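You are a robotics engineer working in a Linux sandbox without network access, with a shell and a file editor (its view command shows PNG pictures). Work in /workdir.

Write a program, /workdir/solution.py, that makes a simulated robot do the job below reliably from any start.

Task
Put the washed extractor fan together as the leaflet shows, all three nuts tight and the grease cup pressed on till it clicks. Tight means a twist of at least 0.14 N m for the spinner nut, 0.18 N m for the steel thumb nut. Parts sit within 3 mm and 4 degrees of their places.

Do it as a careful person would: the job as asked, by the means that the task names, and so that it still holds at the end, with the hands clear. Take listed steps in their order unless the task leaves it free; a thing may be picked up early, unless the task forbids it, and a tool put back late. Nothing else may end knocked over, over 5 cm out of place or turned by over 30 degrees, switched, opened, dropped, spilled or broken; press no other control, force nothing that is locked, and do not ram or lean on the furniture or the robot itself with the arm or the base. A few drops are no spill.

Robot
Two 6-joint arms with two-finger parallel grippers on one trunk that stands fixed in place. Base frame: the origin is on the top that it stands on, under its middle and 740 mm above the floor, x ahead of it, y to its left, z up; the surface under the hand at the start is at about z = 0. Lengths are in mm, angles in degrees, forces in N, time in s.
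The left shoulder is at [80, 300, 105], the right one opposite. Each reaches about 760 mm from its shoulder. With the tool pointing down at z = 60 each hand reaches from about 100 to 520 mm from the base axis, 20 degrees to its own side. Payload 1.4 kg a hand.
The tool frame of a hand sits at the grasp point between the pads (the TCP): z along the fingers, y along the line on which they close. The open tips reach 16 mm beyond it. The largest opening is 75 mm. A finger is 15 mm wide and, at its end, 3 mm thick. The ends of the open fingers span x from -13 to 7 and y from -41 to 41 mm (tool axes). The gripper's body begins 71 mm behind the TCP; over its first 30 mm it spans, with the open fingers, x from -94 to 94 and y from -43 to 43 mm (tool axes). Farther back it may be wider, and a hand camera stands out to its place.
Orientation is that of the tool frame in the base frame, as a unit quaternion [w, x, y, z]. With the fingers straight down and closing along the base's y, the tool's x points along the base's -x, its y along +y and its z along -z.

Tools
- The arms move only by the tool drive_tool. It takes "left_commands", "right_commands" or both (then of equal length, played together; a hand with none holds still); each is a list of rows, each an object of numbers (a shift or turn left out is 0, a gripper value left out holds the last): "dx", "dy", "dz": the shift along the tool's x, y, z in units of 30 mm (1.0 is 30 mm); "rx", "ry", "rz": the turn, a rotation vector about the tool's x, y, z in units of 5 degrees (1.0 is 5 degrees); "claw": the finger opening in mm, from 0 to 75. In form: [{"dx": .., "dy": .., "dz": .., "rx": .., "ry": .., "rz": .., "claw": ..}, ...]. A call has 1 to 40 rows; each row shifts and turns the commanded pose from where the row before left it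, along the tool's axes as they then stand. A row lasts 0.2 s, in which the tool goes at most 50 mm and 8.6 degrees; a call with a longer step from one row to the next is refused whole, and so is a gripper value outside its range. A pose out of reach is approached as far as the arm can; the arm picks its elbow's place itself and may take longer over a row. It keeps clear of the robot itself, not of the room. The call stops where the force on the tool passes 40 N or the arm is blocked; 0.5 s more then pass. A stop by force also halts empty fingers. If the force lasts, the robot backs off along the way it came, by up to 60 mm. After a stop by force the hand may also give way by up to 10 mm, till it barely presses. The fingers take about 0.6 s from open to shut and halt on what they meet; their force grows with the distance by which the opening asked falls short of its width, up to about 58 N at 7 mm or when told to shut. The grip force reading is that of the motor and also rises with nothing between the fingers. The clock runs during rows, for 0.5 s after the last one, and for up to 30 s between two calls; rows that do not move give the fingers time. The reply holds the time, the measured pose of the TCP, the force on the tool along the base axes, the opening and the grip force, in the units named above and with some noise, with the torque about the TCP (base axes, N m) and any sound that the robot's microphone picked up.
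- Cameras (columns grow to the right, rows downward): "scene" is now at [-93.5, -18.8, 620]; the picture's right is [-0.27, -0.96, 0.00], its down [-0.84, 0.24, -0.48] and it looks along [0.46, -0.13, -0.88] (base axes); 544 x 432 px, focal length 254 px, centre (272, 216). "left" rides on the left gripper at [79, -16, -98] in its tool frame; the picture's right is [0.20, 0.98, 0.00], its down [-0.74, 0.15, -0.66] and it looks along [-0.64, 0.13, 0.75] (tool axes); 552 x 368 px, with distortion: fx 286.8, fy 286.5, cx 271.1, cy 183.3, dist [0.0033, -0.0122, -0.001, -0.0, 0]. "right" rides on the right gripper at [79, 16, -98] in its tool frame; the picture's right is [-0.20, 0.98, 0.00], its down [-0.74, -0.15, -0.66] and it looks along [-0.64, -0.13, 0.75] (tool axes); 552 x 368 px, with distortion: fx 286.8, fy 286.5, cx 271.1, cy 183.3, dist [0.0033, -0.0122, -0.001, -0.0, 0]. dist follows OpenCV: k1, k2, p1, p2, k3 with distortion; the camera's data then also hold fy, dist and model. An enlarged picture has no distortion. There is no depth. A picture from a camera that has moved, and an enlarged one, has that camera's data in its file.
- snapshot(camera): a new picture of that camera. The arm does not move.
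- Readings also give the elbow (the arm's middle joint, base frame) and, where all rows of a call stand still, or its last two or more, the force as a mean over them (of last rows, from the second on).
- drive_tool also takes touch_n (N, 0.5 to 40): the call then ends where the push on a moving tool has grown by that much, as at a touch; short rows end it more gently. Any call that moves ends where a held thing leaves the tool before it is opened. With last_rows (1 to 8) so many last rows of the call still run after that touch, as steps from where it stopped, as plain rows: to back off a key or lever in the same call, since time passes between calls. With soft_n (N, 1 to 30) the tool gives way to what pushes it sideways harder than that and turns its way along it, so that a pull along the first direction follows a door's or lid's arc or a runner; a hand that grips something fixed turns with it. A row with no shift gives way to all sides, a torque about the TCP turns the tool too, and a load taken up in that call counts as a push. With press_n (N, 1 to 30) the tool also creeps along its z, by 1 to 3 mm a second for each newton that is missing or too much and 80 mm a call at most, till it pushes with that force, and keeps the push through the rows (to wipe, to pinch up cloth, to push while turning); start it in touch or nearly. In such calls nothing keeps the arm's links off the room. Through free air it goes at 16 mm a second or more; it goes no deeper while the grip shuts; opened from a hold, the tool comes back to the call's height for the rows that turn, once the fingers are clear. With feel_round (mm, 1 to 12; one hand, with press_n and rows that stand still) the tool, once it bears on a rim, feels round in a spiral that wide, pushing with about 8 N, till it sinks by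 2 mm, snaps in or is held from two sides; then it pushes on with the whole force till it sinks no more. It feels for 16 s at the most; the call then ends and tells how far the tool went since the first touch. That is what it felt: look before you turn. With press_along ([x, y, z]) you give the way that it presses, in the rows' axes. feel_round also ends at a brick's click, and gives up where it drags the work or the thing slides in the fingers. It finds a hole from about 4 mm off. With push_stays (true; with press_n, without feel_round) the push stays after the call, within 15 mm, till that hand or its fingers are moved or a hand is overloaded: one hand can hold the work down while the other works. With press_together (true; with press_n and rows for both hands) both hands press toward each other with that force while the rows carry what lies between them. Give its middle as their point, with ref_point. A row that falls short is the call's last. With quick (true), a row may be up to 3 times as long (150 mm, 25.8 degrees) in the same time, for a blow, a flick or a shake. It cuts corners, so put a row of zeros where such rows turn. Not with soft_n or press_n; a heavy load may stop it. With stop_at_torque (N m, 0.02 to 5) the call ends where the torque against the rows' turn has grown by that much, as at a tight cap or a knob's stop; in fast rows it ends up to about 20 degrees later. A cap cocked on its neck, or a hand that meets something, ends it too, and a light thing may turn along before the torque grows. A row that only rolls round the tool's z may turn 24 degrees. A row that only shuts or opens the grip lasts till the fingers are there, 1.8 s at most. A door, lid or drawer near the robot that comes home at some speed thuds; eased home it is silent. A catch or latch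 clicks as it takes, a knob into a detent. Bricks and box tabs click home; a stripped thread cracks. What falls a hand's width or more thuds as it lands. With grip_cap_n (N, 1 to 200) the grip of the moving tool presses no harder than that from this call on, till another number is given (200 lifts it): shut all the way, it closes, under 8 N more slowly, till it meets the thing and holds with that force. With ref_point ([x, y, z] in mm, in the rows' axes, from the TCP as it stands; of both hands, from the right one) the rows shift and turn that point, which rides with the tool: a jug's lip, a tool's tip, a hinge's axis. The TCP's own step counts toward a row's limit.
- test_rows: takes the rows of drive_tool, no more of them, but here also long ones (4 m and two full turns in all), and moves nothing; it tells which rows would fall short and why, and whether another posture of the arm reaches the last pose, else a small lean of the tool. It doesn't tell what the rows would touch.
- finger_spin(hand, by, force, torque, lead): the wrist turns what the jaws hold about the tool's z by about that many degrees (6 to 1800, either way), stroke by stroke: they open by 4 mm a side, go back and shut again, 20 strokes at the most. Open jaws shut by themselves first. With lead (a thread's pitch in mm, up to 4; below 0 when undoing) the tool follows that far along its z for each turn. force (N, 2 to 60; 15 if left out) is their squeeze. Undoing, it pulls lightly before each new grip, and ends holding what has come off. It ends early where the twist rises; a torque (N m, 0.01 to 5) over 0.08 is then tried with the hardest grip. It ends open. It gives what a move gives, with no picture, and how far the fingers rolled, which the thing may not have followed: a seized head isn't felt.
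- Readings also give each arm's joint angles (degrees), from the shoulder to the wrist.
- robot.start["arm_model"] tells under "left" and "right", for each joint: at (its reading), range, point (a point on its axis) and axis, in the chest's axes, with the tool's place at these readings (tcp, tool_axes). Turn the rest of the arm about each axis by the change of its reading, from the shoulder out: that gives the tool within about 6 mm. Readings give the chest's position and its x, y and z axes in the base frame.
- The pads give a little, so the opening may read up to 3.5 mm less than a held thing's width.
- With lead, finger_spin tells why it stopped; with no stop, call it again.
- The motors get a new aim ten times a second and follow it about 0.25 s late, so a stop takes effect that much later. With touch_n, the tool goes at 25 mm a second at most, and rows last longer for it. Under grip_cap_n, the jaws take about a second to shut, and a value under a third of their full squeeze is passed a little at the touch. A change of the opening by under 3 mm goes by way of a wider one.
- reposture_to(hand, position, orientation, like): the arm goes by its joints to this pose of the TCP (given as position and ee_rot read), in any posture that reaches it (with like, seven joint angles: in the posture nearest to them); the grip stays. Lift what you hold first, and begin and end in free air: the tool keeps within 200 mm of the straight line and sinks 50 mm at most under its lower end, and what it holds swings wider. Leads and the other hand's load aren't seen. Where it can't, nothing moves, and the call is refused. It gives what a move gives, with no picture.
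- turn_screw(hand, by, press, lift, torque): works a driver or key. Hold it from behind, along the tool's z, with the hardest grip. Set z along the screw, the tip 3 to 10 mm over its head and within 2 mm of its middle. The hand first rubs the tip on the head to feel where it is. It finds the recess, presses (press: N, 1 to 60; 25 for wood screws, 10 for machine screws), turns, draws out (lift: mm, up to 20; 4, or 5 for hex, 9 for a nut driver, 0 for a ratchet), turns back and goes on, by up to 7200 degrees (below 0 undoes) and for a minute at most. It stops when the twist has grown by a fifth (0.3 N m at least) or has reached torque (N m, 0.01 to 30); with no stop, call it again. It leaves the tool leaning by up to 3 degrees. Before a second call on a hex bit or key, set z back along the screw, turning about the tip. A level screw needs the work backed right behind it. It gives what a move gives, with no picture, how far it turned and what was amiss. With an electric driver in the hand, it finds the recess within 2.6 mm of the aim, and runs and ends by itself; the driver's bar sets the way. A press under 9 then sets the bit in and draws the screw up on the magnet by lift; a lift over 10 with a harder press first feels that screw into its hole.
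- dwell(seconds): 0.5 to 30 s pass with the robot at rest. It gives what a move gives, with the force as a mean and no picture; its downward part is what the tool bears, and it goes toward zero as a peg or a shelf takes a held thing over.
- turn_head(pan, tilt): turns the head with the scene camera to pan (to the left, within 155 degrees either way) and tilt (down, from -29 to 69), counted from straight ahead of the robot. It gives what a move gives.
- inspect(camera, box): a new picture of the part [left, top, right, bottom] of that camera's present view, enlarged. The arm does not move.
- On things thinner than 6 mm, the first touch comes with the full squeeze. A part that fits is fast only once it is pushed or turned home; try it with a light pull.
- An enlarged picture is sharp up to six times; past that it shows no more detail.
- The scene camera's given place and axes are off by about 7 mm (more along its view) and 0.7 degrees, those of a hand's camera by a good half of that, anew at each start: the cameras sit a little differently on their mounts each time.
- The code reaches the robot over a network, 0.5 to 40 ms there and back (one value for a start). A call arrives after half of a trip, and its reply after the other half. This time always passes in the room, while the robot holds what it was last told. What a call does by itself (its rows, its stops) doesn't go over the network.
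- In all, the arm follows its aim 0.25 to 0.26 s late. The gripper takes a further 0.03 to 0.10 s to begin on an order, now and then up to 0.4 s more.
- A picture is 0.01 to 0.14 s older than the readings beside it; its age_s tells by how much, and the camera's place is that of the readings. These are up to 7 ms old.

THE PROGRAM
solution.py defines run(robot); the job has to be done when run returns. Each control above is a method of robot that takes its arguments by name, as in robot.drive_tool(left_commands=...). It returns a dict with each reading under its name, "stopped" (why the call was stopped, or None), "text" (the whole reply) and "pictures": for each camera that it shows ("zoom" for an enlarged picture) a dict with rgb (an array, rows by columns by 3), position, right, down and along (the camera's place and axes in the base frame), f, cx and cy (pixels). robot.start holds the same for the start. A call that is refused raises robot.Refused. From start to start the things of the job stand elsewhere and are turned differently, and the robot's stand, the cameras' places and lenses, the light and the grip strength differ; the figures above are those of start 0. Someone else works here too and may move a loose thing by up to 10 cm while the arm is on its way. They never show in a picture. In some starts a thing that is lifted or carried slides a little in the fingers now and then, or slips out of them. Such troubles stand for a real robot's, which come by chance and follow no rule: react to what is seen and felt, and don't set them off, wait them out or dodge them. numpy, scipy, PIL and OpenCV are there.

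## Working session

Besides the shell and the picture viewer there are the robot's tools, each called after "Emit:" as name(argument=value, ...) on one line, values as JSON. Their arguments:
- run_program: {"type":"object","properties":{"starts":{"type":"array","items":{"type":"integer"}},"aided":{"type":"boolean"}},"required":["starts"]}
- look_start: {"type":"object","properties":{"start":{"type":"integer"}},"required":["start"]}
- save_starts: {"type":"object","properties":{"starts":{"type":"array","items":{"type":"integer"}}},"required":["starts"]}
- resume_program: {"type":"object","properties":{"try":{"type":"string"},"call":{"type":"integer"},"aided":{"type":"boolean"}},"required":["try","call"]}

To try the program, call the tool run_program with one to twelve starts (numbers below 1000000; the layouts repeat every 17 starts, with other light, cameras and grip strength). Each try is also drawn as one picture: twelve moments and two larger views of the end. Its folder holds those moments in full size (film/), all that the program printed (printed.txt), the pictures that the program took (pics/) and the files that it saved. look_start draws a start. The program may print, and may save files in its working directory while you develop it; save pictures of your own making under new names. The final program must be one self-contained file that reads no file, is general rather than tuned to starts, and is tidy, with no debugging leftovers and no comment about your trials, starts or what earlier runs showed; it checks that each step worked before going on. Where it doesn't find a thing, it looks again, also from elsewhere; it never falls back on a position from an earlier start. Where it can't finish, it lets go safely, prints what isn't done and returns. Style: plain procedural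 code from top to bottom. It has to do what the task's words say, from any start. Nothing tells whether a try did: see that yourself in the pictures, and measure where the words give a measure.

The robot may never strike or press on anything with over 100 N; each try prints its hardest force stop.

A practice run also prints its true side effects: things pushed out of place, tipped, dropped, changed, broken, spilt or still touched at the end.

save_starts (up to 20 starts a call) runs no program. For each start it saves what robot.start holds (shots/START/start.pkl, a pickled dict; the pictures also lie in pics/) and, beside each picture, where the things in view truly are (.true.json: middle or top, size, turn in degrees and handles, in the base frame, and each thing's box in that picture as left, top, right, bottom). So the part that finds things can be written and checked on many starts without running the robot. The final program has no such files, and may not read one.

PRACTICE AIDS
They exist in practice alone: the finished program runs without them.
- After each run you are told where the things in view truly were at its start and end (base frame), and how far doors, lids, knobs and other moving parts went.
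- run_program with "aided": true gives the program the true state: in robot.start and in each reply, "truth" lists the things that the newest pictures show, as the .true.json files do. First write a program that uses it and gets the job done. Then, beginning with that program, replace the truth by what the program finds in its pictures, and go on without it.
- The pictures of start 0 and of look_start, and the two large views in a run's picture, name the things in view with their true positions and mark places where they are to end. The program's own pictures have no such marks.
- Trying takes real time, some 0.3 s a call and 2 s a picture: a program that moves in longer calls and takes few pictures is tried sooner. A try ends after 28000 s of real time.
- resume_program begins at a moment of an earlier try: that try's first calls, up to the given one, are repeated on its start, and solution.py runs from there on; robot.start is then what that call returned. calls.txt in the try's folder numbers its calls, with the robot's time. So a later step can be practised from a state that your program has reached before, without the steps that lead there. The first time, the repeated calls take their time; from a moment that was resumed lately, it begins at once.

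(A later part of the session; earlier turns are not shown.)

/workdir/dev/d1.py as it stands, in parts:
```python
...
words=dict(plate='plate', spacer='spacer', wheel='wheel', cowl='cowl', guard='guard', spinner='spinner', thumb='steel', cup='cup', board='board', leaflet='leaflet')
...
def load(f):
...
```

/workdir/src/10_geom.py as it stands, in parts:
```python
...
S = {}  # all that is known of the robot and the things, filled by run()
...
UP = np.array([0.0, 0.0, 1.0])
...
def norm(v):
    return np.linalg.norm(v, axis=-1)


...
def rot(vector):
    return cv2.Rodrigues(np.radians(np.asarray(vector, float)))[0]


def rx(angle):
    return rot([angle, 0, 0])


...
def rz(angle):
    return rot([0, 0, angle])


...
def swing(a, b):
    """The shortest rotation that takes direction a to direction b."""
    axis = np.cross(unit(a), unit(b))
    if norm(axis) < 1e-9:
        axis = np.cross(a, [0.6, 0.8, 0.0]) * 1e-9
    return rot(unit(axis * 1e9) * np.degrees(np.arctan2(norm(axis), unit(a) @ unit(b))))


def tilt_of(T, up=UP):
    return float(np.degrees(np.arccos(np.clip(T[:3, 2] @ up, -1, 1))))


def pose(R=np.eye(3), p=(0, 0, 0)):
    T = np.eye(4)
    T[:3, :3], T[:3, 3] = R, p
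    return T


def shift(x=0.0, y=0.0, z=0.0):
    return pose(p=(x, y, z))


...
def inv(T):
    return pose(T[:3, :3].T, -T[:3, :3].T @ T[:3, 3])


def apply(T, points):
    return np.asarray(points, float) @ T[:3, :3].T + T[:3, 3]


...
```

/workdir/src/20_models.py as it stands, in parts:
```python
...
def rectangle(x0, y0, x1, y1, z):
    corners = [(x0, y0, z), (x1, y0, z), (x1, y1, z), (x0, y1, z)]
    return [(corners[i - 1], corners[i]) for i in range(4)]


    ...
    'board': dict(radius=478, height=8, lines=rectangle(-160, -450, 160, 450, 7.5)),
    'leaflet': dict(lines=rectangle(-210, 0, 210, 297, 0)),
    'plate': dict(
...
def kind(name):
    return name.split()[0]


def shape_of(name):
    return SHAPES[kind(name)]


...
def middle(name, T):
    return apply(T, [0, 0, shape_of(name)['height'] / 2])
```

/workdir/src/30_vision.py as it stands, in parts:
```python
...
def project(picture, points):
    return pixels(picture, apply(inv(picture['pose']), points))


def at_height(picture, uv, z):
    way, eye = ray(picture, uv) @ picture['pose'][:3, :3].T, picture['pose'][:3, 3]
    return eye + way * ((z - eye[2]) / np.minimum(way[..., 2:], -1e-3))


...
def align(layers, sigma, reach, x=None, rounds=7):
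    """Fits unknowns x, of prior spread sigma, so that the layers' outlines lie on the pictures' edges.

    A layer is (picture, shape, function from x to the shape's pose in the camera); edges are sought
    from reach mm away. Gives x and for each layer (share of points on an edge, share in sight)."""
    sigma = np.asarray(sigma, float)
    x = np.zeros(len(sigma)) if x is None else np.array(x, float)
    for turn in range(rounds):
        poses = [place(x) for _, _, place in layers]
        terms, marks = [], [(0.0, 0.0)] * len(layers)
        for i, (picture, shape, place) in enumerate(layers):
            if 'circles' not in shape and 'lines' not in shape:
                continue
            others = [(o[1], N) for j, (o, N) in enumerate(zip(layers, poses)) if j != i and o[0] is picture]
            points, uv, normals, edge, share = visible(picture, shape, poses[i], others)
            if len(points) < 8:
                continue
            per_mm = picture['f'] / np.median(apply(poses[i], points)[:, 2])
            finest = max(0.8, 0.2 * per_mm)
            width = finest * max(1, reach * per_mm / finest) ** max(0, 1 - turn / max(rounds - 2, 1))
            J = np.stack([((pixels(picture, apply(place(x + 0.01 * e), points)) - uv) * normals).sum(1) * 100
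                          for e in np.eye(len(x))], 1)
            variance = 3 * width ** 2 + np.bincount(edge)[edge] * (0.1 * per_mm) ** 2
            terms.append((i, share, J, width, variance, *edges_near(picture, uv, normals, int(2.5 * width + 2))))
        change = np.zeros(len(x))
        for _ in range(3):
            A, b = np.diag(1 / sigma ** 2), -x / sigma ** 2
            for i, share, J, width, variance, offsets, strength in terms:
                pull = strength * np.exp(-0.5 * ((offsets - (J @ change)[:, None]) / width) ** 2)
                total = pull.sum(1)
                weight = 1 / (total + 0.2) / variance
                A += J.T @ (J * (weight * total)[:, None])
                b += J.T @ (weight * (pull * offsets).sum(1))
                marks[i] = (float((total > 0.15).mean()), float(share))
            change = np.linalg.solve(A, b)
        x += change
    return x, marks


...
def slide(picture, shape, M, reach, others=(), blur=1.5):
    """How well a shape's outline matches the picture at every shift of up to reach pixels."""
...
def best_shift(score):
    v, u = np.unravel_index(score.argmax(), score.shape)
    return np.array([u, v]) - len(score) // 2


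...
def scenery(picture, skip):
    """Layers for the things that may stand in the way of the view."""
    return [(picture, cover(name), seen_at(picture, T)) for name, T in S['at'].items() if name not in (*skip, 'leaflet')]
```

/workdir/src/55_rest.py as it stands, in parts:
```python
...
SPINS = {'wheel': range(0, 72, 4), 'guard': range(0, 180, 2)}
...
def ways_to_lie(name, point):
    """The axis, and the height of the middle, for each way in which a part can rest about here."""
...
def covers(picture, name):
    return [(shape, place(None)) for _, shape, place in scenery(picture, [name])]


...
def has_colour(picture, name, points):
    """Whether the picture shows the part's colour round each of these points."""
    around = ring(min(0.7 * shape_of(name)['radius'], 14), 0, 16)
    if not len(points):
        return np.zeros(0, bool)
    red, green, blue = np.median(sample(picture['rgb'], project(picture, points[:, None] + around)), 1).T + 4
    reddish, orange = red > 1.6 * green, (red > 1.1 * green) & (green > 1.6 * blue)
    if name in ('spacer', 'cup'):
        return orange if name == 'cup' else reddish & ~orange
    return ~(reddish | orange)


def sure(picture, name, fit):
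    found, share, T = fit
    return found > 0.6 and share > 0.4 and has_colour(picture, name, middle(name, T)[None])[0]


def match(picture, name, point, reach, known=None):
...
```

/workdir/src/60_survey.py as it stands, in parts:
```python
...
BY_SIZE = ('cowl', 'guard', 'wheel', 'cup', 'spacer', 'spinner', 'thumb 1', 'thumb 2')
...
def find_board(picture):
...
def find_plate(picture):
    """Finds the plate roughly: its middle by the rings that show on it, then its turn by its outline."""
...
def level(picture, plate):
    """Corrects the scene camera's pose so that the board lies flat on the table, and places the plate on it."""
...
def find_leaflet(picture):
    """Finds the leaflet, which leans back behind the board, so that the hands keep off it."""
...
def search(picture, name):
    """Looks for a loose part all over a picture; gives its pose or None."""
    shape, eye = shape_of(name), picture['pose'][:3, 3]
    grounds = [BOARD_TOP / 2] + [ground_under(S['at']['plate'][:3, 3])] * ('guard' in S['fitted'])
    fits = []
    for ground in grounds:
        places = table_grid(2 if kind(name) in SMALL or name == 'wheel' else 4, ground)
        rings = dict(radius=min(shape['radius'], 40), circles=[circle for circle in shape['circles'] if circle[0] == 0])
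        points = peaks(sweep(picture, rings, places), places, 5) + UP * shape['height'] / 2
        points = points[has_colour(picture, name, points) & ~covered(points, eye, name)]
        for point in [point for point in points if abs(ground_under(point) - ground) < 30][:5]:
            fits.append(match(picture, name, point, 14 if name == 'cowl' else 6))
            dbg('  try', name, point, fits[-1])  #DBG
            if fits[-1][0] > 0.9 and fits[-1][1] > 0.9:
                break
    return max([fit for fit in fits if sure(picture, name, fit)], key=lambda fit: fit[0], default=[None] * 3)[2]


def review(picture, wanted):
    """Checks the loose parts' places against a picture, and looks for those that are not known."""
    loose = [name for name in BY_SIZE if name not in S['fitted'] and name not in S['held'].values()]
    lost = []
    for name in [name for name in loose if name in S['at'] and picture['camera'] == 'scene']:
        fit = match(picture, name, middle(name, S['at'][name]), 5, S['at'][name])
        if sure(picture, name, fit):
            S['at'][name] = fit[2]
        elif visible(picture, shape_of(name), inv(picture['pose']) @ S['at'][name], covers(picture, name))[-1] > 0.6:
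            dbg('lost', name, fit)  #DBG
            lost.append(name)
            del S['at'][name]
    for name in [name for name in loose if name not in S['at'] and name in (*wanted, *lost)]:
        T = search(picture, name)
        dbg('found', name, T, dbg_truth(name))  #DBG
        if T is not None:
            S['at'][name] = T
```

View /tmp/a.png

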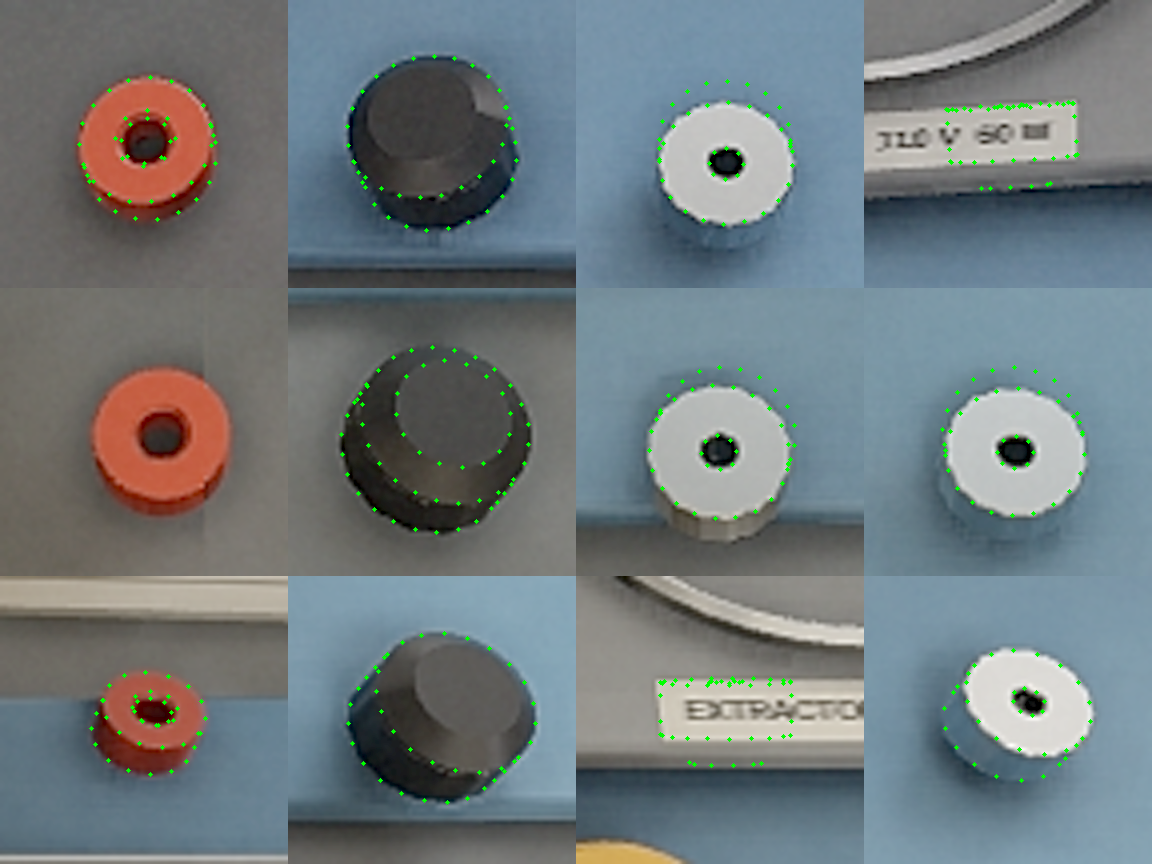

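```bash
cd /workdir/src; cat > /workdir/tools/sub.py <<'E'
import re
def sub(f,a,b):
    f='/workdir/src/'+f; s=open(f).read(); assert a in s,(f,a); open(f,'w').write(s.replace(a,b,1))
def setf(f,name,text):
    """replace top-level function name by text"""
    f='/workdir/src/'+f; s=open(f).read()
    m=re.search(r'^def %s\(.*?(?=^\S|\Z)'%name,s[0:],re.S|re.M)
    i=m.start(); j=re.compile(r'^\S',re.M).search(s,s.index('\n',i))
    j=j.start() if j else len(s)
    open(f,'w').write(s[:i]+(text.strip('\n')+'\n\n\n' if text.strip() else '')+s[j:])
E
PYTHONPATH=../tools python3 - <<'E'
from sub import *
sub('30_vision.py',"Gives x and for each layer (share of points on an edge, share in sight).","Gives x and for each layer its marks: the share of its points that lie on\n    an edge, the share of them that is in sight, and the length of clear edge that it explains.")
sub('30_vision.py',"[(0.0, 0.0)] * len(layers)","[(0.0, 0.0, 0.0)] * len(layers)")
sub('30_vision.py',"            terms.append((i, share, J,","            length = 5 / per_mm / np.exp(-0.5 * (norm(uv[:, None] - uv) / 2) ** 2).sum(1) if turn == rounds - 1 else 0\n            terms.append((i, share, length, J,")
sub('30_vision.py',"for i, share, J, width","for i, share, length, J, width")
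sub('30_vision.py',"float(share))","float(share), float(np.sum(length * (np.minimum(total, 1) - 0.3))))")
sub('55_rest.py',"""    reddish, orange = red > 1.6 * green, (red > 1.1 * green) & (green > 1.6 * blue)
    if name in ('spacer', 'cup'):
        return orange if name == 'cup' else reddish & ~orange
    return ~(reddish | orange)
""","""    warm, reddish = red > 2 * blue, red * blue > green * green
    return {'spacer': (red > 1.5 * green) & reddish, 'cup': warm & ~reddish}.get(name, ~warm)
""")
setf('55_rest.py','sure','''
def sure(picture, name, fit):
    found, share, proof, T = fit
    return found > 0.6 and share > 0.4 and proof > 0.3 and has_colour(picture, name, middle(name, T)[None])[0]
''')
setf('55_rest.py','match','''
def slid_over_table(picture, name, T, reach):
    """How well a part matches a picture within reach mm of pose T, and the pose at which it does."""
    centre = middle(name, T)
    per_mm = picture['f'] / max(apply(inv(picture['pose']), centre)[2], 60)
    score = slide(picture, shape_of(name), inv(picture['pose']) @ T, int(min(reach * per_mm, 110)) + 1, covers(picture, name))
    return score.max(), shift(*at_height(picture, project(picture, centre) + best_shift(score), centre[2]) - centre) @ T


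def refined(picture, name, T, lean):
    """The marks, the last as a share of its girth, and the pose of a part that lies at about T."""
    half = shift(z=shape_of(name)['height'] / 2)
    place = lambda x: shift(*x[:3]) @ T @ half @ pose(rot(x[3:])) @ inv(half)
    layers = [(picture, shape_of(name), lambda x: inv(picture['pose']) @ place(x))] + scenery(picture, [name])
    x, marks = align(layers, [4, 4, 3, lean, lean, 3], 2, rounds=8)
    return *marks[0][:2], marks[0][2] / (2 * np.pi * shape_of(name)['radius']), place(x)


def match(picture, name, point, reach, known=None, witness=None):
    """The best fit of a part whose middle is seen within reach mm of a point.

    A witness, a picture from elsewhere, helps to tell which way it lies."""
    half = shift(z=shape_of(name)['height'] / 2)
    guesses = [] if known is None else [known]
    for axis, height in ways_to_lie(name, point):
        place = at_height(picture, project(picture, point), height)
        guesses += [pose(swing(UP, axis) @ rz(spin), place) @ inv(half) for spin in SPINS.get(name, (0,))]
    ranked = [T for _, T in sorted((slid_over_table(picture, name, T, reach) for T in guesses), key=lambda option: -option[0])]
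    fits = []
    for T in ranked[:4] + [T for T in ranked[4:] if tilt_of(T) < 1 or T is known][:2]:
        fit = refined(picture, name, T, 2.5 if tilt_of(T) < 12 else 5)
        second = refined(witness, name, slid_over_table(witness, name, fit[3], 10)[1], 2)[2] if witness else 0
        fits.append((fit[2] + second - 0.15 * (tilt_of(T) > 36), fit))
    return max(fits, key=lambda option: option[0])[1]
''')
sub('20_models.py',"rectangle(-210, 0, 210, 297, 0)","rectangle(-210, 0, 210, 300, 0)")
sub('60_survey.py',"rx(62)","rx(60)")
sub('60_survey.py',"S['at'][name] = fit[2]","S['at'][name] = fit[3]")
sub('60_survey.py',"""            if fits[-1][0] > 0.9 and fits[-1][1] > 0.9:
                break
""","")
sub('60_survey.py',"key=lambda fit: fit[0], default=[None] * 3)[2]","key=lambda fit: fit[2], default=[None])[-1]")
E
./build.sh x_common.py x_t1.py; cd ../dev; cat > d4.py <<'E'
from d1 import *
for f in [f for a in sys.argv[1:] if a[0]!='-' for f in sorted(glob.glob('../runs/%s/pano.pkl'%a))]:
    p,truth=load(f)
    find_board(p); level(p,find_plate(p)); find_leaflet(p)
    d=S['at']['plate'][:3,3]-[u for u in truth if 'plate' in u['name']][0]['centre']; d[2]=0
    rec=[]
    lib.dbg=lambda *a: rec.append(a) if a[0]=='  try' else None
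    review(p,BY_SIZE)
    out=[]
    for n in BY_SIZE:
        tr=[];fa=[]
        for _,m,pt,fit in rec:
            if m!=n: continue
            e=min([norm((np.array(u['centre'])+d-middle(n,fit[3]))[:2]) for u in truth if words[kind(n)] in u['name']])
            (tr if e<16 else fa).append(fit)
        g=lambda L: '%d/%d/t%d'%(100*max(L,key=lambda f:f[2])[2],100*max(L,key=lambda f:f[2])[0],tilt_of(max(L,key=lambda f:f[2])[3])) if L else '-'
        out.append('%s %s|%s'%(n[:3],g(tr),g(fa)))
    print(f.split('/')[2][9:],'  '.join(out),flush=True)
E
python3 d4.py '011*' '015*' > /tmp/o1 & python3 d4.py '016*'; wait; cat /tmp/o1
```

```text
1661 ../solution.py
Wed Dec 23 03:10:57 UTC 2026
13 cow 64/98/t4|-8/40/t1  gua 123/92/t0|-27/19/t1  whe 64/89/t0|-20/26/t3  cup 85/86/t0|-  spa 52/82/t28|-  spi 58/82/t0|23/65/t175  thu 72/90/t0|24/67/t54  thu 60/92/t0|24/67/t54
2 cow 61/97/t0|-4/46/t3  gua 118/89/t0|-40/18/t2  whe 50/91/t0|-22/25/t2  cup 84/90/t0|3/51/t0  spa 82/89/t0|-5/43/t0  spi 69/84/t0|13/69/t1  thu 69/85/t0|46/93/t52  thu 66/88/t0|46/93/t52
3 cow 55/95/t0|-7/44/t6  gua 130/94/t0|-51/9/t2  whe 63/95/t0|-17/23/t0  cup 88/93/t0|-10/43/t0  spa 88/91/t0|-3/40/t0  spi 77/90/t0|24/73/t173  thu 76/87/t0|19/70/t92  thu 66/90/t0|19/70/t92
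4 cow 66/97/t3|-8/45/t5  gua 124/91/t0|-23/17/t3  whe 65/94/t0|-2/42/t2  cup 79/88/t1|-10/38/t2  spa 84/92/t0|-15/32/t0  spi 83/91/t0|9/62/t1  thu 73/88/t0|19/50/t48  thu 61/81/t0|19/50/t48
5 cow 58/97/t0|-8/43/t7  gua 127/92/t0|-48/15/t0  whe 47/93/t0|-15/26/t2  cup 59/85/t1|6/53/t1  spa 75/86/t0|-  spi 62/80/t0|12/61/t2  thu 60/83/t1|13/67/t92  thu 59/86/t1|23/64/t0
6 cow 68/97/t4|-4/49/t3  gua 114/89/t0|-50/16/t2  whe 67/93/t0|-14/25/t1  cup 90/90/t0|-  spa 83/90/t0|-  spi 69/82/t0|33/73/t172  thu 68/83/t0|29/87/t55  thu -|29/87/t55
0 cow 61/94/t0|-11/36/t5  gua 139/96/t0|-45/15/t1  whe 67/94/t0|-3/39/t1  cup 89/91/t0|-18/27/t2  spa 41/92/t0|-  spi 78/90/t0|8/46/t80  thu 66/90/t0|-10/26/t0  thu -|-10/26/t0
1 cow 58/94/t0|-6/39/t4  gua 137/96/t1|-48/14/t2  whe 52/94/t0|-3/42/t2  cup 89/94/t0|-13/36/t1  spa 86/91/t1|-  spi 94/93/t0|14/53/t173  thu 79/91/t0|4/45/t0  thu 79/96/t1|38/86/t47
4 cow 67/98/t3|-8/43/t5  gua 123/91/t0|-31/18/t1  whe 65/94/t0|-2/45/t2  cup 79/87/t1|-7/38/t2  spa 84/90/t0|-19/31/t1  spi 78/86/t0|9/61/t2  thu 82/95/t0|-1/45/t0  thu 71/88/t0|10/69/t50
7 cow 60/96/t5|-10/36/t1  gua 125/91/t0|-4/42/t0  whe 57/91/t0|-21/23/t2  cup 79/90/t0|-15/35/t2  spa 85/91/t0|-16/34/t0  spi 91/96/t1|8/52/t3  thu 68/92/t1|-11/29/t0  thu 68/82/t0|19/69/t44
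8 cow 60/95/t0|-12/28/t3  gua 143/94/t0|-44/20/t3  whe 61/92/t0|-4/41/t2  cup 89/92/t1|15/47/t94  spa 93/95/t0|-  spi 83/94/t1|-6/43/t1  thu 77/86/t0|13/54/t85  thu 69/91/t1|13/54/t85
```

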